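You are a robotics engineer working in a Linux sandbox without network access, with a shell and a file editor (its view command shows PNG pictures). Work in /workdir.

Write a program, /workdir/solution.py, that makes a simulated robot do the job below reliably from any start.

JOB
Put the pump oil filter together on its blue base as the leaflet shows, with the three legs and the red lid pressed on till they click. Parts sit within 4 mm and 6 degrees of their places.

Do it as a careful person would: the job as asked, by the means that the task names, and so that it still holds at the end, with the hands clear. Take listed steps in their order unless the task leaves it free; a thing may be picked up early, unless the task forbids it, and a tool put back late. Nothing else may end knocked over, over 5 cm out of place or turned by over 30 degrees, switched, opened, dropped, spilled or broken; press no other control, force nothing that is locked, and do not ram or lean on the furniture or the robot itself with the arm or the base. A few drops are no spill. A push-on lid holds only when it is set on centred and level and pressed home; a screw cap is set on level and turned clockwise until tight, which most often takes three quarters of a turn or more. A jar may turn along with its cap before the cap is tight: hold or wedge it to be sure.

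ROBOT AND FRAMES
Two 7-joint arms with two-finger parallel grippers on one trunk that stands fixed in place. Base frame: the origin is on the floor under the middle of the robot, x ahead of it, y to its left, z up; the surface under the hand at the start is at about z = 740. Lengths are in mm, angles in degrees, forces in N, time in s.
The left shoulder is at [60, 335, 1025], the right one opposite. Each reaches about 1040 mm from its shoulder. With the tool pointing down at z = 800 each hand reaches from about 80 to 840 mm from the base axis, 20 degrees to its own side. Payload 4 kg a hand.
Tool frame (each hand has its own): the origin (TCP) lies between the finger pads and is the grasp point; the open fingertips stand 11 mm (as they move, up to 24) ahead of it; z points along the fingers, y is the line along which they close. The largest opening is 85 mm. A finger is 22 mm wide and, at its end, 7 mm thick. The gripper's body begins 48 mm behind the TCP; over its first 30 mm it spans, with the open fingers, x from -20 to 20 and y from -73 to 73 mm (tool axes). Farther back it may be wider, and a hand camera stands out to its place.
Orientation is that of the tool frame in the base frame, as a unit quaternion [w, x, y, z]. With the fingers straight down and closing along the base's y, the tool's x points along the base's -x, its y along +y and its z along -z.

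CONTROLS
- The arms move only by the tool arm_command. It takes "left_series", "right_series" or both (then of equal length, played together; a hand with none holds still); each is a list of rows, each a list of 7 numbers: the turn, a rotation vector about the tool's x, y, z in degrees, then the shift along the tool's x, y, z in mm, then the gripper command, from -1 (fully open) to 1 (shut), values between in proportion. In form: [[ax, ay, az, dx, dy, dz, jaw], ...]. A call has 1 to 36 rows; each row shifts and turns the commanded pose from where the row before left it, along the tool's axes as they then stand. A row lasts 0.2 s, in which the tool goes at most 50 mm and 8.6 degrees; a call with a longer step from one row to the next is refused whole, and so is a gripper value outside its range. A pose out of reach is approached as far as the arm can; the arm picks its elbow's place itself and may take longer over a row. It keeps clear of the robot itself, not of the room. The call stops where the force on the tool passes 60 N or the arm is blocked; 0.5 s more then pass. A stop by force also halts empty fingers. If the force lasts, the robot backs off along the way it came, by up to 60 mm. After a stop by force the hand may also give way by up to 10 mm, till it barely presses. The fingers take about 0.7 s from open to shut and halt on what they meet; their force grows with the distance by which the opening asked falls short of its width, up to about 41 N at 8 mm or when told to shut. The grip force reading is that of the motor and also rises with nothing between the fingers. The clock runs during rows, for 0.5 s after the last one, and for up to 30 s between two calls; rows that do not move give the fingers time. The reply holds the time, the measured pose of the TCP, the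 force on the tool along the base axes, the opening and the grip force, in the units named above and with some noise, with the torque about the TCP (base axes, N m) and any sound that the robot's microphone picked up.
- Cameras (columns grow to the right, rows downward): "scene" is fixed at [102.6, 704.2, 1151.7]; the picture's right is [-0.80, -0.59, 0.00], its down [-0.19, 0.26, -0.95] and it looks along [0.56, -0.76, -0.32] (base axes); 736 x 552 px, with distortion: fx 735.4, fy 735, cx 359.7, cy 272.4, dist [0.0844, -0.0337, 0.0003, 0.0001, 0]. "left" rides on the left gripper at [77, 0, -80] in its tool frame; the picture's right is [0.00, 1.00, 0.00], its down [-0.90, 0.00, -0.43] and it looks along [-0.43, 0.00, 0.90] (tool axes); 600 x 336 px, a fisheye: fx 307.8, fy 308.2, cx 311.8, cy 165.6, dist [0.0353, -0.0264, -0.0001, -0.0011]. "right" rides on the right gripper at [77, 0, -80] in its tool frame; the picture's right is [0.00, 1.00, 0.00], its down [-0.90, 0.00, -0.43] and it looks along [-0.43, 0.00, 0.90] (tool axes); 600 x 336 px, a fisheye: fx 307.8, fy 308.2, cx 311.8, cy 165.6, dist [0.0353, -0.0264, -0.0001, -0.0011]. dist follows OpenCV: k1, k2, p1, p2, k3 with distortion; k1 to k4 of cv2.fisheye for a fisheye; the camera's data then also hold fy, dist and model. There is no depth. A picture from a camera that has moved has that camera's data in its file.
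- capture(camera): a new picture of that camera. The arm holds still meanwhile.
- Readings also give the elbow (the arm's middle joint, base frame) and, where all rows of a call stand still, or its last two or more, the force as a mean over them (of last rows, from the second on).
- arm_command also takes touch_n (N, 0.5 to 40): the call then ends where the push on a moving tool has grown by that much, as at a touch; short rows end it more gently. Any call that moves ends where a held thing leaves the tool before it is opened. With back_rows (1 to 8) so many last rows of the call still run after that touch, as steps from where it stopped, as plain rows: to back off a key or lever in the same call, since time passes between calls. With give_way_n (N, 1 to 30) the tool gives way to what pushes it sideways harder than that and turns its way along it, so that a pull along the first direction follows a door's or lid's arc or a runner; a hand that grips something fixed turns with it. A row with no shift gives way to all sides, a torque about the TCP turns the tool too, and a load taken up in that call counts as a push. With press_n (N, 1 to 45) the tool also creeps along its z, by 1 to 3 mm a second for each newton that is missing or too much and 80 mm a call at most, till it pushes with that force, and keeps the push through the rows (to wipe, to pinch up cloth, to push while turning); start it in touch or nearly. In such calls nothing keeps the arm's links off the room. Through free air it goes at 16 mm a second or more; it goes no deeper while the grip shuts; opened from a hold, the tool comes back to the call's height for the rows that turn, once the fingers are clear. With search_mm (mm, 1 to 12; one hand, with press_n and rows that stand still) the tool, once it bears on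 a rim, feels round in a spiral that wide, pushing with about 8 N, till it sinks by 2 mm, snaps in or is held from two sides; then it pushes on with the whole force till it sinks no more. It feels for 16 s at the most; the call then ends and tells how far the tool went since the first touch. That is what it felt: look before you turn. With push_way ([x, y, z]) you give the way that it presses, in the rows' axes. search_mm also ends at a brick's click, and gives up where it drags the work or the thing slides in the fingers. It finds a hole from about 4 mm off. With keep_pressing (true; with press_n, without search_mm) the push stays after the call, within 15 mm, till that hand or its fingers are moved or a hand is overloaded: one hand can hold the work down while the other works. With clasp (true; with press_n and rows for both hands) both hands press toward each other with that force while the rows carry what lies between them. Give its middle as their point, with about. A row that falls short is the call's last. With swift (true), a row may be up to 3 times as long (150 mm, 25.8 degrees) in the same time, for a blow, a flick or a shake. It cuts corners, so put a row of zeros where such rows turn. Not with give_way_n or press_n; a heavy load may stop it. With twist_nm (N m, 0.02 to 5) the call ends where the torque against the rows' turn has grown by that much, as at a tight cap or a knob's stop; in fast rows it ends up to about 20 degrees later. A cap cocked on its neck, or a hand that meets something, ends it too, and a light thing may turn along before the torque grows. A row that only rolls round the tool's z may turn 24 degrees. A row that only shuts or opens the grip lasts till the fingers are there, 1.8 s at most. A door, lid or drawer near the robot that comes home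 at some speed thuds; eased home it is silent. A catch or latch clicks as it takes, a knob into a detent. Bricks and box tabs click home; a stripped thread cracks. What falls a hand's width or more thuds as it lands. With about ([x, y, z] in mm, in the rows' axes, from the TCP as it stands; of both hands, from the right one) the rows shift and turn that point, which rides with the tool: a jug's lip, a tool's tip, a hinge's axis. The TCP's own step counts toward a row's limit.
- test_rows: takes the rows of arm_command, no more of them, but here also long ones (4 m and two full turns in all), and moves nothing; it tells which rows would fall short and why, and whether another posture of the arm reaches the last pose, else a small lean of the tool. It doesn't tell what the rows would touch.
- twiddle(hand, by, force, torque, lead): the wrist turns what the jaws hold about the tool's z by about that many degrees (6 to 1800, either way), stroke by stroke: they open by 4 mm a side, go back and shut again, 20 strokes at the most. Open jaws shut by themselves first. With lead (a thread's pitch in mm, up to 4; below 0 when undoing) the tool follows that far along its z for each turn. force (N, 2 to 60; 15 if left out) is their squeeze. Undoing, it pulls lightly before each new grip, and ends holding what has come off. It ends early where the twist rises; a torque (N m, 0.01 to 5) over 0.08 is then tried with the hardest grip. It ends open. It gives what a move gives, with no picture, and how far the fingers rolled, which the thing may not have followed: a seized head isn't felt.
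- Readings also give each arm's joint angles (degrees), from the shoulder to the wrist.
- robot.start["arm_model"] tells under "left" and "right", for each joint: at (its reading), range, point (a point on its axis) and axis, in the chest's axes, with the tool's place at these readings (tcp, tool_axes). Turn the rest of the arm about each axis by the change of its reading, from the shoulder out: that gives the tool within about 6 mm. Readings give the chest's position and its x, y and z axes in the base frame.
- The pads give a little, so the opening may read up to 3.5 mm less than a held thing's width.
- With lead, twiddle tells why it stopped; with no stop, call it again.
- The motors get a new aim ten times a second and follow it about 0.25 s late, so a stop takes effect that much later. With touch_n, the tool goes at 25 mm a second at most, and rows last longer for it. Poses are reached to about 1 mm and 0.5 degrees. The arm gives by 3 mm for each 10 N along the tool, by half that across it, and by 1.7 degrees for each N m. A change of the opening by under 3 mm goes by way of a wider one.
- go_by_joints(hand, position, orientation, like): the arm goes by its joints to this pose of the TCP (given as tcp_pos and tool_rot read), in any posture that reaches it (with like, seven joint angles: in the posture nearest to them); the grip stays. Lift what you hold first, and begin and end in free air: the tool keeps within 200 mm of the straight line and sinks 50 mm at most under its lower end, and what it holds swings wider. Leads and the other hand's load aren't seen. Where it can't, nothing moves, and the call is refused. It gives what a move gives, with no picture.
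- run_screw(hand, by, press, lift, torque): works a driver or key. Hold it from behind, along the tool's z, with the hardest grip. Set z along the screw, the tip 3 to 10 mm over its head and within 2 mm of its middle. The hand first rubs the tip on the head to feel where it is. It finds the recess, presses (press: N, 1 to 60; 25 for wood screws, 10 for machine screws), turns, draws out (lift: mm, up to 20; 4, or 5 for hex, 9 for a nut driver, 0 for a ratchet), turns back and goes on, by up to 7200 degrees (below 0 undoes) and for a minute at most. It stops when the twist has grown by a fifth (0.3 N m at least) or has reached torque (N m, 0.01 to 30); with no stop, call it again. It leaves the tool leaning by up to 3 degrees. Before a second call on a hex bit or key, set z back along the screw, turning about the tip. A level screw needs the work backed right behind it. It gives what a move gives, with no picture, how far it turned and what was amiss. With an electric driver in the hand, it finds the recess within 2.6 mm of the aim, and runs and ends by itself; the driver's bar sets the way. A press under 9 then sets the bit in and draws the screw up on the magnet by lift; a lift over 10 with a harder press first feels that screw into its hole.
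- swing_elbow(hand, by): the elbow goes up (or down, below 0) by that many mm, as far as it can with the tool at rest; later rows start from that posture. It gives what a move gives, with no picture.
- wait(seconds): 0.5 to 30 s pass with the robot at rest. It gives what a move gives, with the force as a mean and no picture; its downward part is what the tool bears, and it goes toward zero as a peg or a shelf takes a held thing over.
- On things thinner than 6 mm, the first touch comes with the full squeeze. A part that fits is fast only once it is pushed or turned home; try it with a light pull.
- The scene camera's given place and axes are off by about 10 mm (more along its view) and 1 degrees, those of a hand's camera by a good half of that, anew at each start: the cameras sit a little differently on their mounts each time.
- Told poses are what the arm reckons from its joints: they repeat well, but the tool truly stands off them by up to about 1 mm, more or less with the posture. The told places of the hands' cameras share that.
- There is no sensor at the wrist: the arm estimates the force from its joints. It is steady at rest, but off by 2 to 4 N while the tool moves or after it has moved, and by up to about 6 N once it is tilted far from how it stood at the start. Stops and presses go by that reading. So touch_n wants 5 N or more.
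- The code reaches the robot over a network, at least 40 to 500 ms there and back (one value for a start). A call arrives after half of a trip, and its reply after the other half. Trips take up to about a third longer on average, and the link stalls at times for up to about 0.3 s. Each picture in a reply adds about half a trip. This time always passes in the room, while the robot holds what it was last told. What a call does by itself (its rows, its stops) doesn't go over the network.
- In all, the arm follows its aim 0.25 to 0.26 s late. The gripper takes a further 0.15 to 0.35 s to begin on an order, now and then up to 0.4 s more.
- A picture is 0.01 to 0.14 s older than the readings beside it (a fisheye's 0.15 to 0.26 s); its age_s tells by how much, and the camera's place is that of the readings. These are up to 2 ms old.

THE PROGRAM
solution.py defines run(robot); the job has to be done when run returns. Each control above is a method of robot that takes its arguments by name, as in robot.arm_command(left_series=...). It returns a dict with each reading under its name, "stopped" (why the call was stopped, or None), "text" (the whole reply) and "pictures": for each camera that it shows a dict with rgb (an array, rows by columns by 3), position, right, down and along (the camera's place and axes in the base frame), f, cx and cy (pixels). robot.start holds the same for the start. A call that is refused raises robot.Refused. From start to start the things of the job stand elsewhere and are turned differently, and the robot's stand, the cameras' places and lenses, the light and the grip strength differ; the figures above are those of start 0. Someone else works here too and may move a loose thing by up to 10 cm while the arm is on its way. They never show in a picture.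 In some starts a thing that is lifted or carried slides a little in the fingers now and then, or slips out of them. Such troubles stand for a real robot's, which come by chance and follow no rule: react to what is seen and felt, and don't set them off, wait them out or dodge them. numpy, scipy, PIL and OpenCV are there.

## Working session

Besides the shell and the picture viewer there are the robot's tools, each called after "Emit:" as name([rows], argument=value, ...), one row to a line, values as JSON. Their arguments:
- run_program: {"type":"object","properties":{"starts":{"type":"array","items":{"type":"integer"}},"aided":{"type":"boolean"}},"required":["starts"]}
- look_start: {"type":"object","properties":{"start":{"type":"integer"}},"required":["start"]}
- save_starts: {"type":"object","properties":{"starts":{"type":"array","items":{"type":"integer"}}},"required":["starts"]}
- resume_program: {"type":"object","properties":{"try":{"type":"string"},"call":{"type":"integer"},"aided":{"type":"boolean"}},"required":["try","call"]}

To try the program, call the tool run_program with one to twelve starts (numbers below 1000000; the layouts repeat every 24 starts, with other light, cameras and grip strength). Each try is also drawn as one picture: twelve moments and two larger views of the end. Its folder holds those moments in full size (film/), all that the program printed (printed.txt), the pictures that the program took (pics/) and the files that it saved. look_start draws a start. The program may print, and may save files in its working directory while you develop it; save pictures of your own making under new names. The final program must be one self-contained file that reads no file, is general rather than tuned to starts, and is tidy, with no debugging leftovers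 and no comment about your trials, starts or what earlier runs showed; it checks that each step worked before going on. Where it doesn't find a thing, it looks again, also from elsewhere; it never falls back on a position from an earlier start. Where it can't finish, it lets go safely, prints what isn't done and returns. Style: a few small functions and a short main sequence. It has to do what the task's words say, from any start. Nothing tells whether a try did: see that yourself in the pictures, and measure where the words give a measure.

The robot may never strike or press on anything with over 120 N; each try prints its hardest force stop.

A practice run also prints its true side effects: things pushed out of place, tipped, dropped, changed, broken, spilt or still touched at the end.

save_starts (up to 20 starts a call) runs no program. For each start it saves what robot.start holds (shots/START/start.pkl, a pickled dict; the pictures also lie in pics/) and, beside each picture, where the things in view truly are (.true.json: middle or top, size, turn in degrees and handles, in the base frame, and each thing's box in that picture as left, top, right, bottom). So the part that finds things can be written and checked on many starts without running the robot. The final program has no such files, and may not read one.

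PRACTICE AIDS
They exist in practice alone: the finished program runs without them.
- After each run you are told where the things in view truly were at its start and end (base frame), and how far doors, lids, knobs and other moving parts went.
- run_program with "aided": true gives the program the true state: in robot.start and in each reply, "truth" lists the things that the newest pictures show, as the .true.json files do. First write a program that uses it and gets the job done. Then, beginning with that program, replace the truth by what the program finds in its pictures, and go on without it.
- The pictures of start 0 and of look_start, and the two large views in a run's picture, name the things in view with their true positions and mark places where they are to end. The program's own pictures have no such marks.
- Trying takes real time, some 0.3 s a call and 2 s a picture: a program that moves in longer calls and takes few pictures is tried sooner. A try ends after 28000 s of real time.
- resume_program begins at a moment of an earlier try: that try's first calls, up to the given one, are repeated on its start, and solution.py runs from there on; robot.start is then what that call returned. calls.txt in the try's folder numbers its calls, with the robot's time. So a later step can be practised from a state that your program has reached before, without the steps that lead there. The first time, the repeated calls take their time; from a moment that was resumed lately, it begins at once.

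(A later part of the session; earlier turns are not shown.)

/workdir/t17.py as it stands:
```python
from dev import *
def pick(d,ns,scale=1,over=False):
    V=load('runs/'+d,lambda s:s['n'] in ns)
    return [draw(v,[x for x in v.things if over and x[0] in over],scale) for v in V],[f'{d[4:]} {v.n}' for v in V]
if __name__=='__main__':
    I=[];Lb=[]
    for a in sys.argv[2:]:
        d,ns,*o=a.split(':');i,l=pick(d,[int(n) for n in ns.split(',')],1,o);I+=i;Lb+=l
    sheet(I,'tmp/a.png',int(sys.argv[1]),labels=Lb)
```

Emit:
run_program(starts=[28,29,30,33,35,38,37,39], aided=true)

```text
start 28: the program ran to its end; ended at 559 s after 268 calls; force stops 0; side effects: none; picture: runs/017_start28/film.png
truly, at the start (base frame, mm): filter base middle [630.0, -134.0, 753.0], turned 23.0 degrees; catch beaker middle [453.0, 272.0, 779.0], turned -97.0 degrees; cup bracket middle [591.0, 65.0, 744.0], turned -68.0 degrees; filter cup middle [428.0, -42.0, 783.0], turned -179.0 degrees; brass strainer middle [510.0, -422.0, 745.0], turned 116.0 degrees; paper cartridge middle [479.0, -141.0, 766.0], turned -126.0 degrees; spreader disc middle [491.0, -251.0, 745.0], turned 98.0 degrees; oil funnel middle [716.0, 326.0, 768.0], turned -75.0 degrees; stand leg middle [731.0, 230.0, 813.0], turned 90.0 degrees; stand leg middle [731.0, 185.0, 813.0], turned 90.0 degrees; stand leg middle [731.0, 140.0, 813.0], turned 90.0 degrees; filter lid middle [450.0, 108.0, 754.0], turned 45.0 degrees; tall rotor middle [576.0, -500.0, 752.0], turned -90.0 degrees; filter leaflet middle [862.0, 49.0, 873.0], turned -93.0 degrees; short rotor middle [676.0, -500.0, 748.0], turned -90.0 degrees; tall stator middle [526.0, -600.0, 752.0], turned -90.0 degrees
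truly, at the end (base frame, mm): filter base middle [630.0, -134.0, 753.0], turned 23.0 degrees; catch beaker middle [636.0, -148.0, 790.0], turned -91.0 degrees; cup bracket middle [629.0, -131.0, 861.0], turned 23.0 degrees; filter cup middle [637.0, -148.0, 886.0], turned 179.0 degrees; paper cartridge middle [637.0, -149.0, 883.0], turned -124.0 degrees; spreader disc middle [638.0, -147.0, 914.0], turned 100.0 degrees; oil funnel middle [637.0, -147.0, 957.0], turned -77.0 degrees; stand leg middle [594.0, -193.0, 812.0], turned 84.0 degrees; stand leg middle [611.0, -91.0, 812.0], turned 71.0 degrees; stand leg middle [697.0, -150.0, 812.0], turned 83.0 degrees; filter lid middle [637.0, -148.0, 934.0], turned 38.0 degrees; tall rotor middle [576.0, -500.0, 752.0], turned -90.0 degrees; tall stator middle [526.0, -600.0, 752.0], turned -90.0 degrees; short stator middle [626.0, -600.0, 748.0], turned -90.0 degrees; short rotor middle [676.0, -500.0, 748.0], turned -90.0 degrees
98: the leg slipped out
138: the bracket slipped out
268: The filter is put together.

start 29: the program ran to its end; ended at 983 s after 444 calls; force stops 0; side effects: none; picture: runs/017_start29/film.png
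truly, at the start (base frame, mm): filter base middle [705.0, 33.0, 753.0], turned -14.0 degrees; catch beaker middle [719.0, 310.0, 779.0], turned 107.0 degrees; cup bracket middle [445.0, 60.0, 744.0], turned -41.0 degrees; filter cup middle [685.0, -150.0, 783.0], turned -127.0 degrees; brass strainer middle [690.0, 218.0, 745.0], turned 74.0 degrees; paper cartridge middle [579.0, -124.0, 766.0], turned -119.0 degrees; spreader disc middle [705.0, -285.0, 745.0], turned -172.0 degrees; oil funnel middle [571.0, 347.0, 768.0], turned 52.0 degrees; stand leg middle [781.0, 330.0, 813.0], turned 90.0 degrees; stand leg middle [781.0, 285.0, 813.0], turned 90.0 degrees; stand leg middle [781.0, 240.0, 813.0], turned 90.0 degrees; filter lid middle [587.0, -241.0, 754.0], turned -156.0 degrees; tall rotor middle [626.0, -400.0, 752.0], turned -90.0 degrees; tall stator middle [576.0, -500.0, 752.0], turned -90.0 degrees; short rotor middle [726.0, -400.0, 748.0], turned -90.0 degrees; short stator middle [676.0, -500.0, 748.0], turned -90.0 degrees
truly, at the end (base frame, mm): filter base middle [705.0, 33.0, 753.0], turned -14.0 degrees; catch beaker middle [702.0, 18.0, 790.0], turned 92.0 degrees; cup bracket middle [707.0, 37.0, 861.0], turned -14.0 degrees; filter cup middle [703.0, 19.0, 886.0], turned 142.0 degrees; brass strainer middle [703.0, 20.0, 852.0], turned 51.0 degrees; paper cartridge middle [704.0, 18.0, 883.0], turned -101.0 degrees; spreader disc middle [704.0, 19.0, 914.0], turned -148.0 degrees; oil funnel middle [704.0, 19.0, 957.0], turned 6.0 degrees; stand leg middle [641.0, 7.0, 812.0], turned -42.0 degrees; stand leg middle [717.0, 79.0, 812.0], turned 66.0 degrees; stand leg middle [750.0, -20.0, 812.0], turned 25.0 degrees; filter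 lid middle [703.0, 19.0, 934.0], turned -163.0 degrees; tall stator middle [576.0, -500.0, 752.0], turned -90.0 degrees; tall rotor middle [626.0, -400.0, 752.0], turned -90.0 degrees; end cover middle [571.0, -660.0, 749.0], turned -90.0 degrees; short stator middle [676.0, -500.0, 748.0], turned -90.0 degrees
108: the leg slipped out
138: the hand met something on its way to the leg
170: the hand met something on its way to the leg
246: the leg slipped out
303: the cup slipped out
444: The filter is put together.

start 30: the program ran to its end; ended at 1135 s after 477 calls; force stops 0; side effects: none; picture: runs/017_start30/film.png
truly, at the start (base frame, mm): filter base middle [669.0, -43.0, 753.0], turned -20.0 degrees; catch beaker middle [666.0, 396.0, 779.0], turned -151.0 degrees; cup bracket middle [522.0, 139.0, 744.0], turned 80.0 degrees; filter cup middle [651.0, -205.0, 783.0], turned 57.0 degrees; brass strainer middle [515.0, -77.0, 745.0], turned -21.0 degrees; paper cartridge middle [502.0, 13.0, 766.0], turned -169.0 degrees; spreader disc middle [501.0, -157.0, 745.0], turned -157.0 degrees; oil funnel middle [475.0, 120.0, 768.0], turned -23.0 degrees; stand leg middle [731.0, 280.0, 813.0], turned 90.0 degrees; stand leg middle [731.0, 235.0, 813.0], turned 90.0 degrees; stand leg middle [731.0, 190.0, 813.0], turned 90.0 degrees; filter lid middle [418.0, -59.0, 754.0], turned 92.0 degrees; tall rotor middle [576.0, -450.0, 752.0], turned -90.0 degrees; short rotor middle [676.0, -450.0, 748.0], turned -90.0 degrees; tall stator middle [526.0, -550.0, 752.0], turned -90.0 degrees; short stator middle [626.0, -550.0, 748.0], turned -90.0 degrees
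truly, at the end (base frame, mm): filter base middle [669.0, -43.0, 753.0], turned -20.0 degrees; catch beaker middle [243.0, 333.0, 768.0], turned -11.0 degrees; cup bracket middle [522.0, 139.0, 744.0], turned 80.0 degrees; filter cup middle [651.0, -205.0, 783.0], turned 57.0 degrees; brass strainer middle [515.0, -77.0, 745.0], turned -21.0 degrees; paper cartridge middle [502.0, 13.0, 766.0], turned -169.0 degrees; spreader disc middle [501.0, -157.0, 745.0], turned -157.0 degrees; oil funnel middle [475.0, 120.0, 768.0], turned -23.0 degrees; stand leg middle [731.0, 280.0, 813.0], turned 90.0 degrees; stand leg middle [731.0, 236.0, 813.0], turned 89.0 degrees; stand leg middle [731.0, 190.0, 813.0], turned 90.0 degrees; filter lid middle [418.0, -59.0, 754.0], turned 92.0 degrees; tall stator middle [526.0, -550.0, 752.0], turned -90.0 degrees; tall rotor middle [576.0, -450.0, 752.0], turned -90.0 degrees; short stator middle [626.0, -550.0, 748.0], turned -90.0 degrees; short rotor middle [676.0, -450.0, 748.0], turned -90.0 degrees
45: the beaker slipped out
79: the beaker has to be looked for
115: the beaker has to be looked for
151: the beaker has to be looked for
187: the beaker has to be looked for
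223: the beaker has to be looked for
259: the beaker has to be looked for
295: the beaker has to be looked for
331: the beaker has to be looked for
367: the beaker has to be looked for
403: the beaker has to be looked for
439: the beaker has to be looked for
477: Not done: beaker, leg, leg, leg, bracket, cup, strainer, cartridge, spreader, lid, funnel

start 33: the program ran to its end; ended at 676 s after 281 calls; force stops 0; side effects: none; picture: runs/017_start33/film.png
truly, at the start (base frame, mm): filter base middle [665.0, -118.0, 753.0], turned 9.0 degrees; catch beaker middle [631.0, 284.0, 779.0], turned -17.0 degrees; cup bracket middle [594.0, 60.0, 744.0], turned -99.0 degrees; filter cup middle [440.0, -262.0, 783.0], turned 147.0 degrees; brass strainer middle [429.0, 30.0, 745.0], turned -91.0 degrees; paper cartridge middle [765.0, -288.0, 766.0], turned -39.0 degrees; spreader disc middle [510.0, -132.0, 745.0], turned 0.0 degrees; oil funnel middle [660.0, 66.0, 768.0], turned -161.0 degrees; stand leg middle [731.0, 280.0, 813.0], turned 90.0 degrees; stand leg middle [731.0, 235.0, 813.0], turned 90.0 degrees; stand leg middle [731.0, 190.0, 813.0], turned 90.0 degrees; filter lid middle [615.0, -336.0, 754.0], turned -169.0 degrees; tall rotor middle [576.0, -450.0, 752.0], turned -90.0 degrees; short rotor middle [676.0, -450.0, 748.0], turned -90.0 degrees; tall stator middle [526.0, -550.0, 752.0], turned -90.0 degrees; short stator middle [626.0, -550.0, 748.0], turned -90.0 degrees
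truly, at the end (base frame, mm): filter base middle [665.0, -118.0, 753.0], turned 9.0 degrees; catch beaker middle [668.0, -134.0, 790.0], turned -37.0 degrees; cup bracket middle [666.0, -115.0, 861.0], turned 9.0 degrees; filter cup middle [669.0, -133.0, 886.0], turned 140.0 degrees; brass strainer middle [670.0, -132.0, 852.0], turned -96.0 degrees; paper cartridge middle [670.0, -133.0, 883.0], turned -22.0 degrees; spreader disc middle [669.0, -133.0, 914.0], turned 1.0 degrees; oil funnel middle [669.0, -133.0, 957.0], turned -158.0 degrees; stand leg middle [616.0, -167.0, 812.0], turned 49.0 degrees; stand leg middle [658.0, -72.0, 812.0], turned 38.0 degrees; stand leg middle [727.0, -150.0, 812.0], turned 36.0 degrees; filter lid middle [669.0, -133.0, 934.0], turned -173.0 degrees; tall stator middle [526.0, -550.0, 752.0], turned -90.0 degrees; tall rotor middle [576.0, -450.0, 752.0], turned -90.0 degrees; short stator middle [626.0, -550.0, 748.0], turned -90.0 degrees; short rotor middle [676.0, -450.0, 748.0], turned -90.0 degrees
80: the leg slipped out
154: the bracket slipped out
281: The filter is put together.

start 35: the program ran to its end; ended at 545 s after 276 calls; force stops 0; side effects: none; picture: runs/017_start35/film.png
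truly, at the start (base frame, mm): filter base middle [675.0, 36.0, 753.0], turned -91.0 degrees; catch beaker middle [497.0, -33.0, 779.0], turned 127.0 degrees; cup bracket middle [613.0, 213.0, 744.0], turned -75.0 degrees; filter cup middle [695.0, -109.0, 783.0], turned -110.0 degrees; brass strainer middle [589.0, -147.0, 745.0], turned -110.0 degrees; paper cartridge middle [808.0, -186.0, 766.0], turned 53.0 degrees; spreader disc middle [360.0, -210.0, 745.0], turned 149.0 degrees; oil funnel middle [725.0, 424.0, 768.0], turned -7.0 degrees; stand leg middle [731.0, 330.0, 813.0], turned 90.0 degrees; stand leg middle [731.0, 285.0, 813.0], turned 90.0 degrees; stand leg middle [731.0, 240.0, 813.0], turned 90.0 degrees; filter lid middle [485.0, -136.0, 754.0], turned 113.0 degrees; tall rotor middle [576.0, -400.0, 752.0], turned -90.0 degrees; short rotor middle [676.0, -400.0, 748.0], turned -90.0 degrees; filter leaflet middle [871.0, 98.0, 873.0], turned -90.0 degrees; tall stator middle [526.0, -500.0, 752.0], turned -90.0 degrees
truly, at the end (base frame, mm): filter base middle [675.0, 36.0, 753.0], turned -91.0 degrees; catch beaker middle [661.0, 35.0, 790.0], turned 137.0 degrees; cup bracket middle [679.0, 35.0, 861.0], turned -91.0 degrees; filter cup middle [662.0, 35.0, 886.0], turned -79.0 degrees; paper cartridge middle [663.0, 36.0, 883.0], turned 61.0 degrees; oil funnel middle [662.0, 35.0, 957.0], turned -50.0 degrees; stand leg middle [635.0, 92.0, 812.0], turned 65.0 degrees; stand leg middle [722.0, 35.0, 812.0], turned 87.0 degrees; stand leg middle [633.0, -20.0, 812.0], turned 103.0 degrees; filter lid middle [662.0, 35.0, 934.0], turned 129.0 degrees; tall stator middle [526.0, -500.0, 752.0], turned -90.0 degrees; tall rotor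 middle [576.0, -400.0, 752.0], turned -90.0 degrees; short stator middle [626.0, -500.0, 748.0], turned -90.0 degrees; end cover middle [521.0, -660.0, 749.0], turned -90.0 degrees; short rotor middle [676.0, -400.0, 748.0], turned -90.0 degrees
76: the leg slipped out
191: the cartridge slipped out
276: The filter is put together.

start 38: the program ran to its end; ended at 1000 s after 336 calls; force stops 0; side effects: none; picture: runs/017_start38/film.png
truly, at the start (base frame, mm): filter base middle [665.0, 52.0, 753.0], turned 64.0 degrees; catch beaker middle [739.0, 446.0, 779.0], turned 94.0 degrees; cup bracket middle [550.0, 274.0, 744.0], turned 176.0 degrees; filter cup middle [517.0, 86.0, 783.0], turned 104.0 degrees; brass strainer middle [557.0, -316.0, 745.0], turned -131.0 degrees; paper cartridge middle [402.0, -135.0, 766.0], turned -167.0 degrees; spreader disc middle [695.0, -210.0, 745.0], turned -138.0 degrees; oil funnel middle [480.0, 305.0, 757.0], turned 45.0 degrees; stand leg middle [731.0, 330.0, 813.0], turned 90.0 degrees; stand leg middle [731.0, 285.0, 813.0], turned 90.0 degrees; stand leg middle [731.0, 240.0, 813.0], turned 90.0 degrees; filter lid middle [502.0, -66.0, 754.0], turned -107.0 degrees; tall rotor middle [576.0, -400.0, 752.0], turned -90.0 degrees
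truly, at the end (base frame, mm): filter base middle [665.0, 52.0, 753.0], turned 64.0 degrees; catch beaker middle [680.0, 46.0, 790.0], turned 86.0 degrees; cup bracket middle [550.0, 274.0, 744.0], turned 176.0 degrees; filter cup middle [517.0, 86.0, 783.0], turned 104.0 degrees; brass strainer middle [557.0, -316.0, 745.0], turned -131.0 degrees; paper cartridge middle [402.0, -135.0, 766.0], turned -167.0 degrees; spreader disc middle [695.0, -210.0, 745.0], turned -138.0 degrees; oil funnel middle [480.0, 305.0, 757.0], turned 45.0 degrees; stand leg middle [731.0, 330.0, 813.0], turned 90.0 degrees; stand leg middle [653.0, 165.0, 756.0], turned 126.0 degrees; stand leg middle [726.0, 85.0, 812.0], turned 90.0 degrees; filter lid middle [502.0, -66.0, 754.0], turned -107.0 degrees; tall stator middle [526.0, -500.0, 752.0], turned -90.0 degrees; tall rotor middle [576.0, -400.0, 752.0], turned -90.0 degrees; short stator middle [626.0, -500.0, 748.0], turned -90.0 degrees; end cover middle [521.0, -660.0, 749.0], turned -90.0 degrees
78: the leg slipped out
100: the leg is not where it was
122: the leg is not where it was
144: the leg is not where it was
166: the leg is not where it was
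188: the leg is not where it was
210: the leg is not where it was
232: the leg is not where it was
254: the leg is not where it was
276: the leg is not where it was
298: the leg is not where it was
320: the leg is not where it was
336: Not done: leg, leg, bracket, cup, strainer, cartridge, spreader, lid, funnel

start 37: the program ran to its end; ended at 738 s after 298 calls; force stops 0; side effects: none; picture: runs/017_start37/film.png
truly, at the start (base frame, mm): filter base middle [496.0, 129.0, 753.0], turned 166.0 degrees; catch beaker middle [648.0, 353.0, 779.0], turned 28.0 degrees; cup bracket middle [491.0, 348.0, 744.0], turned -35.0 degrees; filter cup middle [679.0, -107.0, 783.0], turned -4.0 degrees; brass strainer middle [701.0, 133.0, 745.0], turned -1.0 degrees; paper cartridge middle [500.0, -29.0, 766.0], turned -14.0 degrees; spreader disc middle [572.0, -231.0, 745.0], turned -138.0 degrees; oil funnel middle [634.0, 10.0, 768.0], turned 77.0 degrees; stand leg middle [731.0, 380.0, 813.0], turned 90.0 degrees; stand leg middle [731.0, 335.0, 813.0], turned 90.0 degrees; stand leg middle [731.0, 290.0, 813.0], turned 90.0 degrees; filter lid middle [564.0, -145.0, 754.0], turned 3.0 degrees; tall rotor middle [576.0, -350.0, 752.0], turned -90.0 degrees; short rotor middle [676.0, -350.0, 748.0], turned -90.0 degrees; tall stator middle [526.0, -450.0, 752.0], turned -90.0 degrees; short stator middle [626.0, -450.0, 748.0], turned -90.0 degrees
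truly, at the end (base frame, mm): filter base middle [496.0, 129.0, 753.0], turned 166.0 degrees; catch beaker middle [500.0, 143.0, 790.0], turned 19.0 degrees; cup bracket middle [496.0, 125.0, 861.0], turned 166.0 degrees; filter cup middle [500.0, 142.0, 886.0], turned 9.0 degrees; paper cartridge middle [501.0, 142.0, 883.0], turned -18.0 degrees; spreader disc middle [500.0, 143.0, 914.0], turned -130.0 degrees; oil funnel middle [499.0, 142.0, 957.0], turned -147.0 degrees; stand leg middle [560.0, 154.0, 812.0], turned -87.0 degrees; stand leg middle [484.0, 83.0, 812.0], turned 85.0 degrees; stand leg middle [452.0, 182.0, 812.0], turned 92.0 degrees; filter lid middle [500.0, 142.0, 934.0], turned 4.0 degrees; tall stator middle [526.0, -450.0, 752.0], turned -90.0 degrees; tall rotor middle [576.0, -350.0, 752.0], turned -90.0 degrees; end cover middle [521.0, -610.0, 749.0], turned -90.0 degrees; short stator middle [626.0, -450.0, 748.0], turned -90.0 degrees; short rotor middle [676.0, -350.0, 748.0], turned -90.0 degrees
92: the leg slipped out
174: the cup slipped out
298: The filter is put together.

start 39: the program ran to its end; ended at 1171 s after 626 calls; force stops 0; side effects: none; picture: runs/017_start39/film.png
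truly, at the start (base frame, mm): filter base middle [690.0, -47.0, 753.0], turned 0.0 degrees; catch beaker middle [633.0, 261.0, 779.0], turned -169.0 degrees; cup bracket middle [475.0, 98.0, 744.0], turned 179.0 degrees; filter cup middle [686.0, -278.0, 783.0], turned 85.0 degrees; brass strainer middle [511.0, -141.0, 745.0], turned -5.0 degrees; paper cartridge middle [645.0, -178.0, 766.0], turned 124.0 degrees; spreader disc middle [411.0, -58.0, 745.0], turned -144.0 degrees; oil funnel middle [474.0, 77.0, 777.0], turned 142.0 degrees; stand leg middle [731.0, 280.0, 813.0], turned 90.0 degrees; stand leg middle [731.0, 235.0, 813.0], turned 90.0 degrees; stand leg middle [731.0, 190.0, 813.0], turned 90.0 degrees; filter lid middle [549.0, -276.0, 754.0], turned 64.0 degrees; tall rotor middle [576.0, -450.0, 752.0], turned -90.0 degrees; short rotor middle [676.0, -450.0, 748.0], turned -90.0 degrees; filter leaflet middle [878.0, -6.0, 873.0], turned -90.0 degrees; tall stator middle [526.0, -550.0, 752.0], turned -90.0 degrees
truly, at the end (base frame, mm): filter base middle [691.0, -47.0, 753.0], turned 0.0 degrees; catch beaker middle [690.0, -61.0, 790.0], turned -178.0 degrees; cup bracket middle [691.0, -43.0, 861.0], turned 0.0 degrees; filter cup middle [691.0, -61.0, 886.0], turned 125.0 degrees; brass strainer middle [691.0, -60.0, 852.0], turned -9.0 degrees; paper cartridge middle [645.0, -178.0, 766.0], turned 124.0 degrees; spreader disc middle [411.0, -58.0, 745.0], turned -144.0 degrees; oil funnel middle [732.0, 130.0, 781.0], turned 149.0 degrees; stand leg middle [634.0, -87.0, 812.0], turned 99.0 degrees; stand leg middle [691.0, 0.0, 812.0], turned 53.0 degrees; stand leg middle [746.0, -88.0, 812.0], turned 57.0 degrees; filter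 lid middle [549.0, -276.0, 754.0], turned 64.0 degrees; tall stator middle [526.0, -550.0, 752.0], turned -90.0 degrees; tall rotor middle [576.0, -450.0, 752.0], turned -90.0 degrees; short stator middle [626.0, -550.0, 748.0], turned -90.0 degrees; short rotor middle [676.0, -450.0, 748.0], turned -90.0 degrees
90: the leg slipped out
162: the cup slipped out
228: there is no way to take the strainer
264: the strainer has to be looked for
300: the strainer has to be looked for
336: the strainer has to be looked for
372: the strainer has to be looked for
408: the strainer has to be looked for
444: the strainer has to be looked for
480: the strainer has to be looked for
516: the strainer has to be looked for
552: the strainer has to be looked for
588: the strainer has to be looked for
626: Not done: strainer, cartridge, spreader, lid, funnel
```

```bash
cd /workdir && ./L 017_start39 195 232 | cut -c1-150 | tail -32; echo; ./L 017_start38 78 125 | cut -c1-150 | grep -E "leg|!!"; ./F 017_start29 108 250 leg | grep -E "!!|PLAN|fit_leg|STOP|lower|detect"
```

```text
196 == PLAN cup right grasp [-2.8 0. 79.5] lean 8 head -45 seat
204 in_fingers 0.79 cup@[691.1 -62.2 898. ] t0.8 ERR[-0.2 -0.1 1. ] t1 moved [ 0. -0.1 0. ]
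206 in_fingers 0.79 cup@[691.9 -62.1 897.9] t0.8 ERR[-0.3 -0.9 0.9] t1 moved [ 0. -0. 0.]
208 lower True off [ 1. -0. 1.1] cup@[691.3 -61.6 842.5] t0.8 ERR[ -1. -0.4 -54.5] t1
213 INSPECT None True False cup@[691.6 -60.8 843.9] t0.6 ERR[0.4 0.1 0.9] t0 off [0.2 0.9 1.4]
213 == PLAN strainer right grasp [-3.1 0. 26.3] lean 8 head 46 seat
221 in_fingers 0.76 strainer@[692. -60.3 965.1] t0.7 ERR[-1.1 -1.3 -0.1] t1 moved [ 0.1 0. -0.1]
223 lower True off [-0. 0.1 -0.6] strainer@[692. -61.1 928.9] t0.6 ERR[ -1.1 -2.1 -36.3] t1
228 INSPECT None False False strainer@[691.7 -59.8 851.9] t0.5 ERR[0.7 0.2 4.7] t0 off [-0.3 1. 4. ]
228 !! there is no way to take the strainer

78 !! the leg slipped out
92 recheck 0.26 leg@[734.3 287.2 752. ] t0.0 ERR[ 3.3 -42.8 0. ] t0 moved [ 5.4 0.4 -0. ]
92 detect 0.51 leg@[614.8 120.2 762. ] t95.1 ERR[-2.2 1.1 7.7] t82
92 detect 0.62 leg@[823.9 511.1 748. ] t90.0 ERR[153.9 181.2 -12. ] t0
100 fit_leg 0.07 leg@[846.1 515.2 748. ] t90.0 ERR[176. 188.6 -12. ] t0
100 settle 0.20 leg@[840.5 521.6 748. ] t90.0 ERR[170.5 191.3 -12. ] t0
100 settle 0.20 leg@[948.6 522. 748. ] t90.0 ERR[156.6 190.9 -12. ] t0
100 settle 0.15 leg@[961.7 514.7 748. ] t90.0 ERR[169.7 186. -12. ] t0
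100 settle 0.31 leg@[888.9 512.4 740. ] t0.0 ERR[157.9 182.4 -12. ] t0
100 !! the leg is not where it was
114 recheck 0.58 leg@[823.2 510. 748. ] t90.0 ERR[153.2 180.7 -12. ] t0 moved [-0.7 -1.1 -0. ]
114 detect 0.53 leg@[616.3 121.5 762.9] t96.0 ERR[-1. 2.5 7. ] t82
114 detect 0.62 leg@[822.6 511.4 748. ] t90.0 ERR[152.6 181.4 -12. ] t0
122 fit_leg 0.08 leg@[847.2 515. 748. ] t90.0 ERR[177.2 188.5 -12. ] t0
122 settle 0.15 leg@[835.4 515.2 748. ] t90.0 ERR[165.4 187. -12. ] t0
122 settle 0.17 leg@[944.8 521.9 748. ] t90.0 ERR[152.8 190.2 -12. ] t0
122 settle 0.21 leg@[960.5 521.9 748. ] t90.0 ERR[168.5 190.5 -12. ] t0
122 settle 0.32 leg@[889.2 513.1 740. ] t0.0 ERR[158.2 183.1 -12. ] t0
122 !! the leg is not where it was
108 !! the leg slipped out
122 detect 0.64 leg@[722.2 167. 754.7] t92.7 ERR[-1.9 6.3 4.8] t90
130 fit_leg 0.79 leg@[739.9 280.3 748. ] t90.0 ERR[-0.3 -1. 3. ] t90
130 == PLAN leg right grasp [ 17.8 0. 104.2] lean 42 head 81 to [ 456. -250. 740.] t0
138 !! the hand met something on its way to the leg
162 fit_leg 0.78 leg@[739.9 280.4 748. ] t89.8 ERR[-0.2 -0.9 3. ] t90
162 == PLAN leg right grasp [ 17.8 0. 104.2] lean 42 head 81 to [ 456. -250. 740.] t0
170 !! the hand met something on its way to the leg
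194 fit_leg 0.77 leg@[739.8 280.3 748. ] t90.0 ERR[-0.3 -1.1 3. ] t90
194 == PLAN leg left grasp [ 21.6 0. 100.4] lean 26 head 81 to [ 428.8 -173.2 748. ] t90
208 lower True off [ 0.2 -0.4 0.7] leg@[ 428.8 -173.2 748. ] t90.0 ERR[ -1.9 1.6 -28. ] t90
218 fit_leg 0.54 leg@[ 428.2 -176.6 748. ] t90.0 ERR[-3.3 -1.3 3. ] t90
218 == PLAN leg left grasp [-17.8 0. 88.2] lean 42 head 61 to [512. 230. 740.] t0
230 lower True off [-0.2 0.9 -0.6] leg@[512. 230. 740.] t0.0 ERR[ -2. -0. -32.] t2
232 == PLAN leg left grasp [ 0. 0. 96.] lean 0 head 45 seat
246 !! the leg slipped out
```

```bash
cd /workdir && ./L 017_start29 130 140 a | cut -c1-170;  ./L 017_start29 230 247 a | cut -c1-170; grep -h "INSPECT" runs/01[4567]_start*/log.txt | sed -E 's/.*None (True|False) (True|False) ([a-z]+)@.*off/\1 \3/' | tr -d '[]' | awk 'NF==5{n[$2]++; z=$5; if(z>mx[$2]||n[$2]==1)mx[$2]=z; if(z<mn[$2]||n[$2]==1)mn[$2]=z; r=sqrt($3*$3+$4*$4); if(r>rr[$2])rr[$2]=r; if($1=="False")f[$2]++} END{for(k in n)print k,n[k],"false",f[k]+0,"z",mn[k],mx[k],"xy",rr[k]}'; grep  "INSPECT None False" runs/01[567]_start*/log.txt | cut -c1-160
```

```text
130 fit_leg 0.79 leg@[739.9 280.3 748. ] t90.0 ERR[-0.3 -1. 3. ] t90
130 CLOSER leg@[739.9 280.3 748. ] t90.0 ERR[-0.3 -1. 3. ] t90
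130 == PLAN leg right grasp [ 17.8 0. 104.2] lean 42 head 81 to [ 456. -250. 740.] t0
131 l make_way.park 16 [ 400.4 450.4 1051.2] F [ 0.7 -0.5 0.9] gap 85.3 q [-28 8 -10 97 2 75 18] 
132 swing [107.9, 362.0, 1441.9] [-28 8 -10 97 2 75 18]
133 r take.travel 25 [726.7 175.9 885.2] F [ 0.8 -1.8 -1.7] gap 28.3 q [ 14 78 -66 30 34 58 48] 
135 r shift.take 4 [725.5 180.8 832.4] F [ 8. 9.3 17.7] gap 28.3 q [ 16 82 -64 29 34 56 50] 
136 r shift.take 17 {'touch_n': 8} [724.5 182. 831.8] F [-2. 2.2 -1.5] gap 28.3 q [ 17 82 -63 27 34 58 51] STOP touch 
137 r shift.grip 1 [725.7 181.9 831.1] F [-1. 0.7 -2.1] gap 28.3 q [ 16 82 -63 28 34 56 51] 
138 r shift.rise 6 [719.7 178.5 901.8] F [-0.6 0.6 -2.6] gap 28.3 q [ 17 76 -63 28 32 62 48] 
138 !! the hand met something on its way to the leg
139 r make_way.park 23 [ 398.5 -450.1 1049.9] F [-0.4 -1.1 -2.2] gap 28.3 q [-60 12 -49 96 10 76 9] 
140 swing [106.1, -368.8, 1441.1] [-35 8 -18 97 3 75 16]
230 l lower 19 {'touch_n': 8} [499.3 218.1 827.4] F [ 0.6 -2.7 2.1] gap 15.5 q [ 62 45 25 118 62 35 -146] STOP touch 
230 lower True off [-0.2 0.9 -0.6] leg@[512. 230. 740.] t0.0 ERR[ -2. -0. -32.] t2
231 l shift.grip 1 [499. 217.3 827.4] F [ 1. -2.9 1. ] gap 28.8 q [ 62 45 25 118 61 36 -146] 
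232 l shift.rise 6 [499. 217.4 896.9] F [-0.1 -2. 0.5] gap 28.8 q [ 61 35 23 117 56 44 -134] 
232 == PLAN leg left grasp [ 0. 0. 96.] lean 0 head 45 seat
233 l take.travel 11 [512.1 230.5 928.6] F [ 1.7 -0.9 0.8] gap 28.8 q [ 9 27 -5 94 3 59 -60] 
234 recheck 0.90 leg@[512.8 231. 740. ] t0.0 ERR[-1.2 -0. 0. ] t0 moved [0.8 1. 0. ]
235 l shift.take 4 [512.2 231.1 881.6] F [ 1.5 -0.9 0.6] gap 28.8 q [ 10 31 -4 97 2 52 -64] 
236 l shift.take 13 {'touch_n': 8} [513.3 230.9 835.2] F [ 0.7 -1.3 0.8] gap 28.8 q [ 10 35 -3 100 2 44 -64] 
238 l shift.take 3 {'touch_n': 8} [512.3 230.7 837. ] F [ 2. -0.9 0.7] gap 28.8 q [ 11 35 -2 100 2 45 -67] 
239 l take.grip 1 [512.3 230.7 837. ] F [ 1.6 -0.5 0.9] gap 16.0 q [ 11 35 -2 100 2 45 -67] 
240 l bring.travel 23 [640.2 6.4 896.7] F [ 0.6 -0.9 0.6] gap 0.0 q [ 27 57 -6 41 6 82 -62] STOP stopped in row 23 (left hand): the held thing left the tool; the comma 
242 l shift.grip 1 [640.2 6.4 896.8] F [ 0.3 -1.3 0.6] gap 27.9 q [ 27 57 -6 41 6 82 -62] 
243 l shift.rise 6 [640.4 5.6 967.1] F [1.8 0.2 0.9] gap 27.9 q [ 28 57 -6 30 5 94 -62] 
245 l inspect.look_from 5 [ 593.7 83.5 1027.1] F [ 1. -1.4 0.1] gap 27.9 q [ 22 41 -7 51 4 89 -58] 
246 INSPECT None False False None off False
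246 !! the leg slipped out
247 l overview.look_from 8 [ 470.3 219.8 1040.6] F [ 1.1 -0.7 -0.3] gap 85.3 q [ 7 11 -12 97 6 63 -21] 
funnel 29 false 0 z -1.9 0.5 xy 1.61245
strainer 31 false 1 z -1.1 4. xy 1.9105
leg 103 false 0 z -1. 2.6 xy 1.2
lid 31 false 0 z -1.1 2. xy 1.56525
cartridge 30 false 0 z -1. 2.3 xy 2.55539
spreader 30 false 0 z -1.8 1.5 xy 1.31529
beaker 38 false 0 z -0. 2.2 xy 1.58114
cup 31 false 0 z 0.1 2.8 xy 1.52643
bracket 32 false 0 z -1.5 0.2 xy 1.94165
runs/016_start6/log.txt:270  571.3 INSPECT None False False None off False
runs/016_start7/log.txt:263  540.2 INSPECT None False False None off False
runs/016_start8/log.txt:189  379.9 INSPECT None False False None off False
runs/017_start29/log.txt:246  568.3 INSPECT None False False None off False
runs/017_start33/log.txt: 80  217.4 INSPECT None False False None off False
runs/017_start39/log.txt:228  470.0 INSPECT None False False strainer@[691.7 -59.8 851.9] t0.5 ERR[0.7 0.2 4.7] t0 off [-0.3  1.   4. ]
```

```bash
cd /workdir && export OMP_NUM_THREADS=1; python t17.py 3 017_start29:133,127 017_start39:226,228 017_start38:82,84
```

```text
(no output)
```

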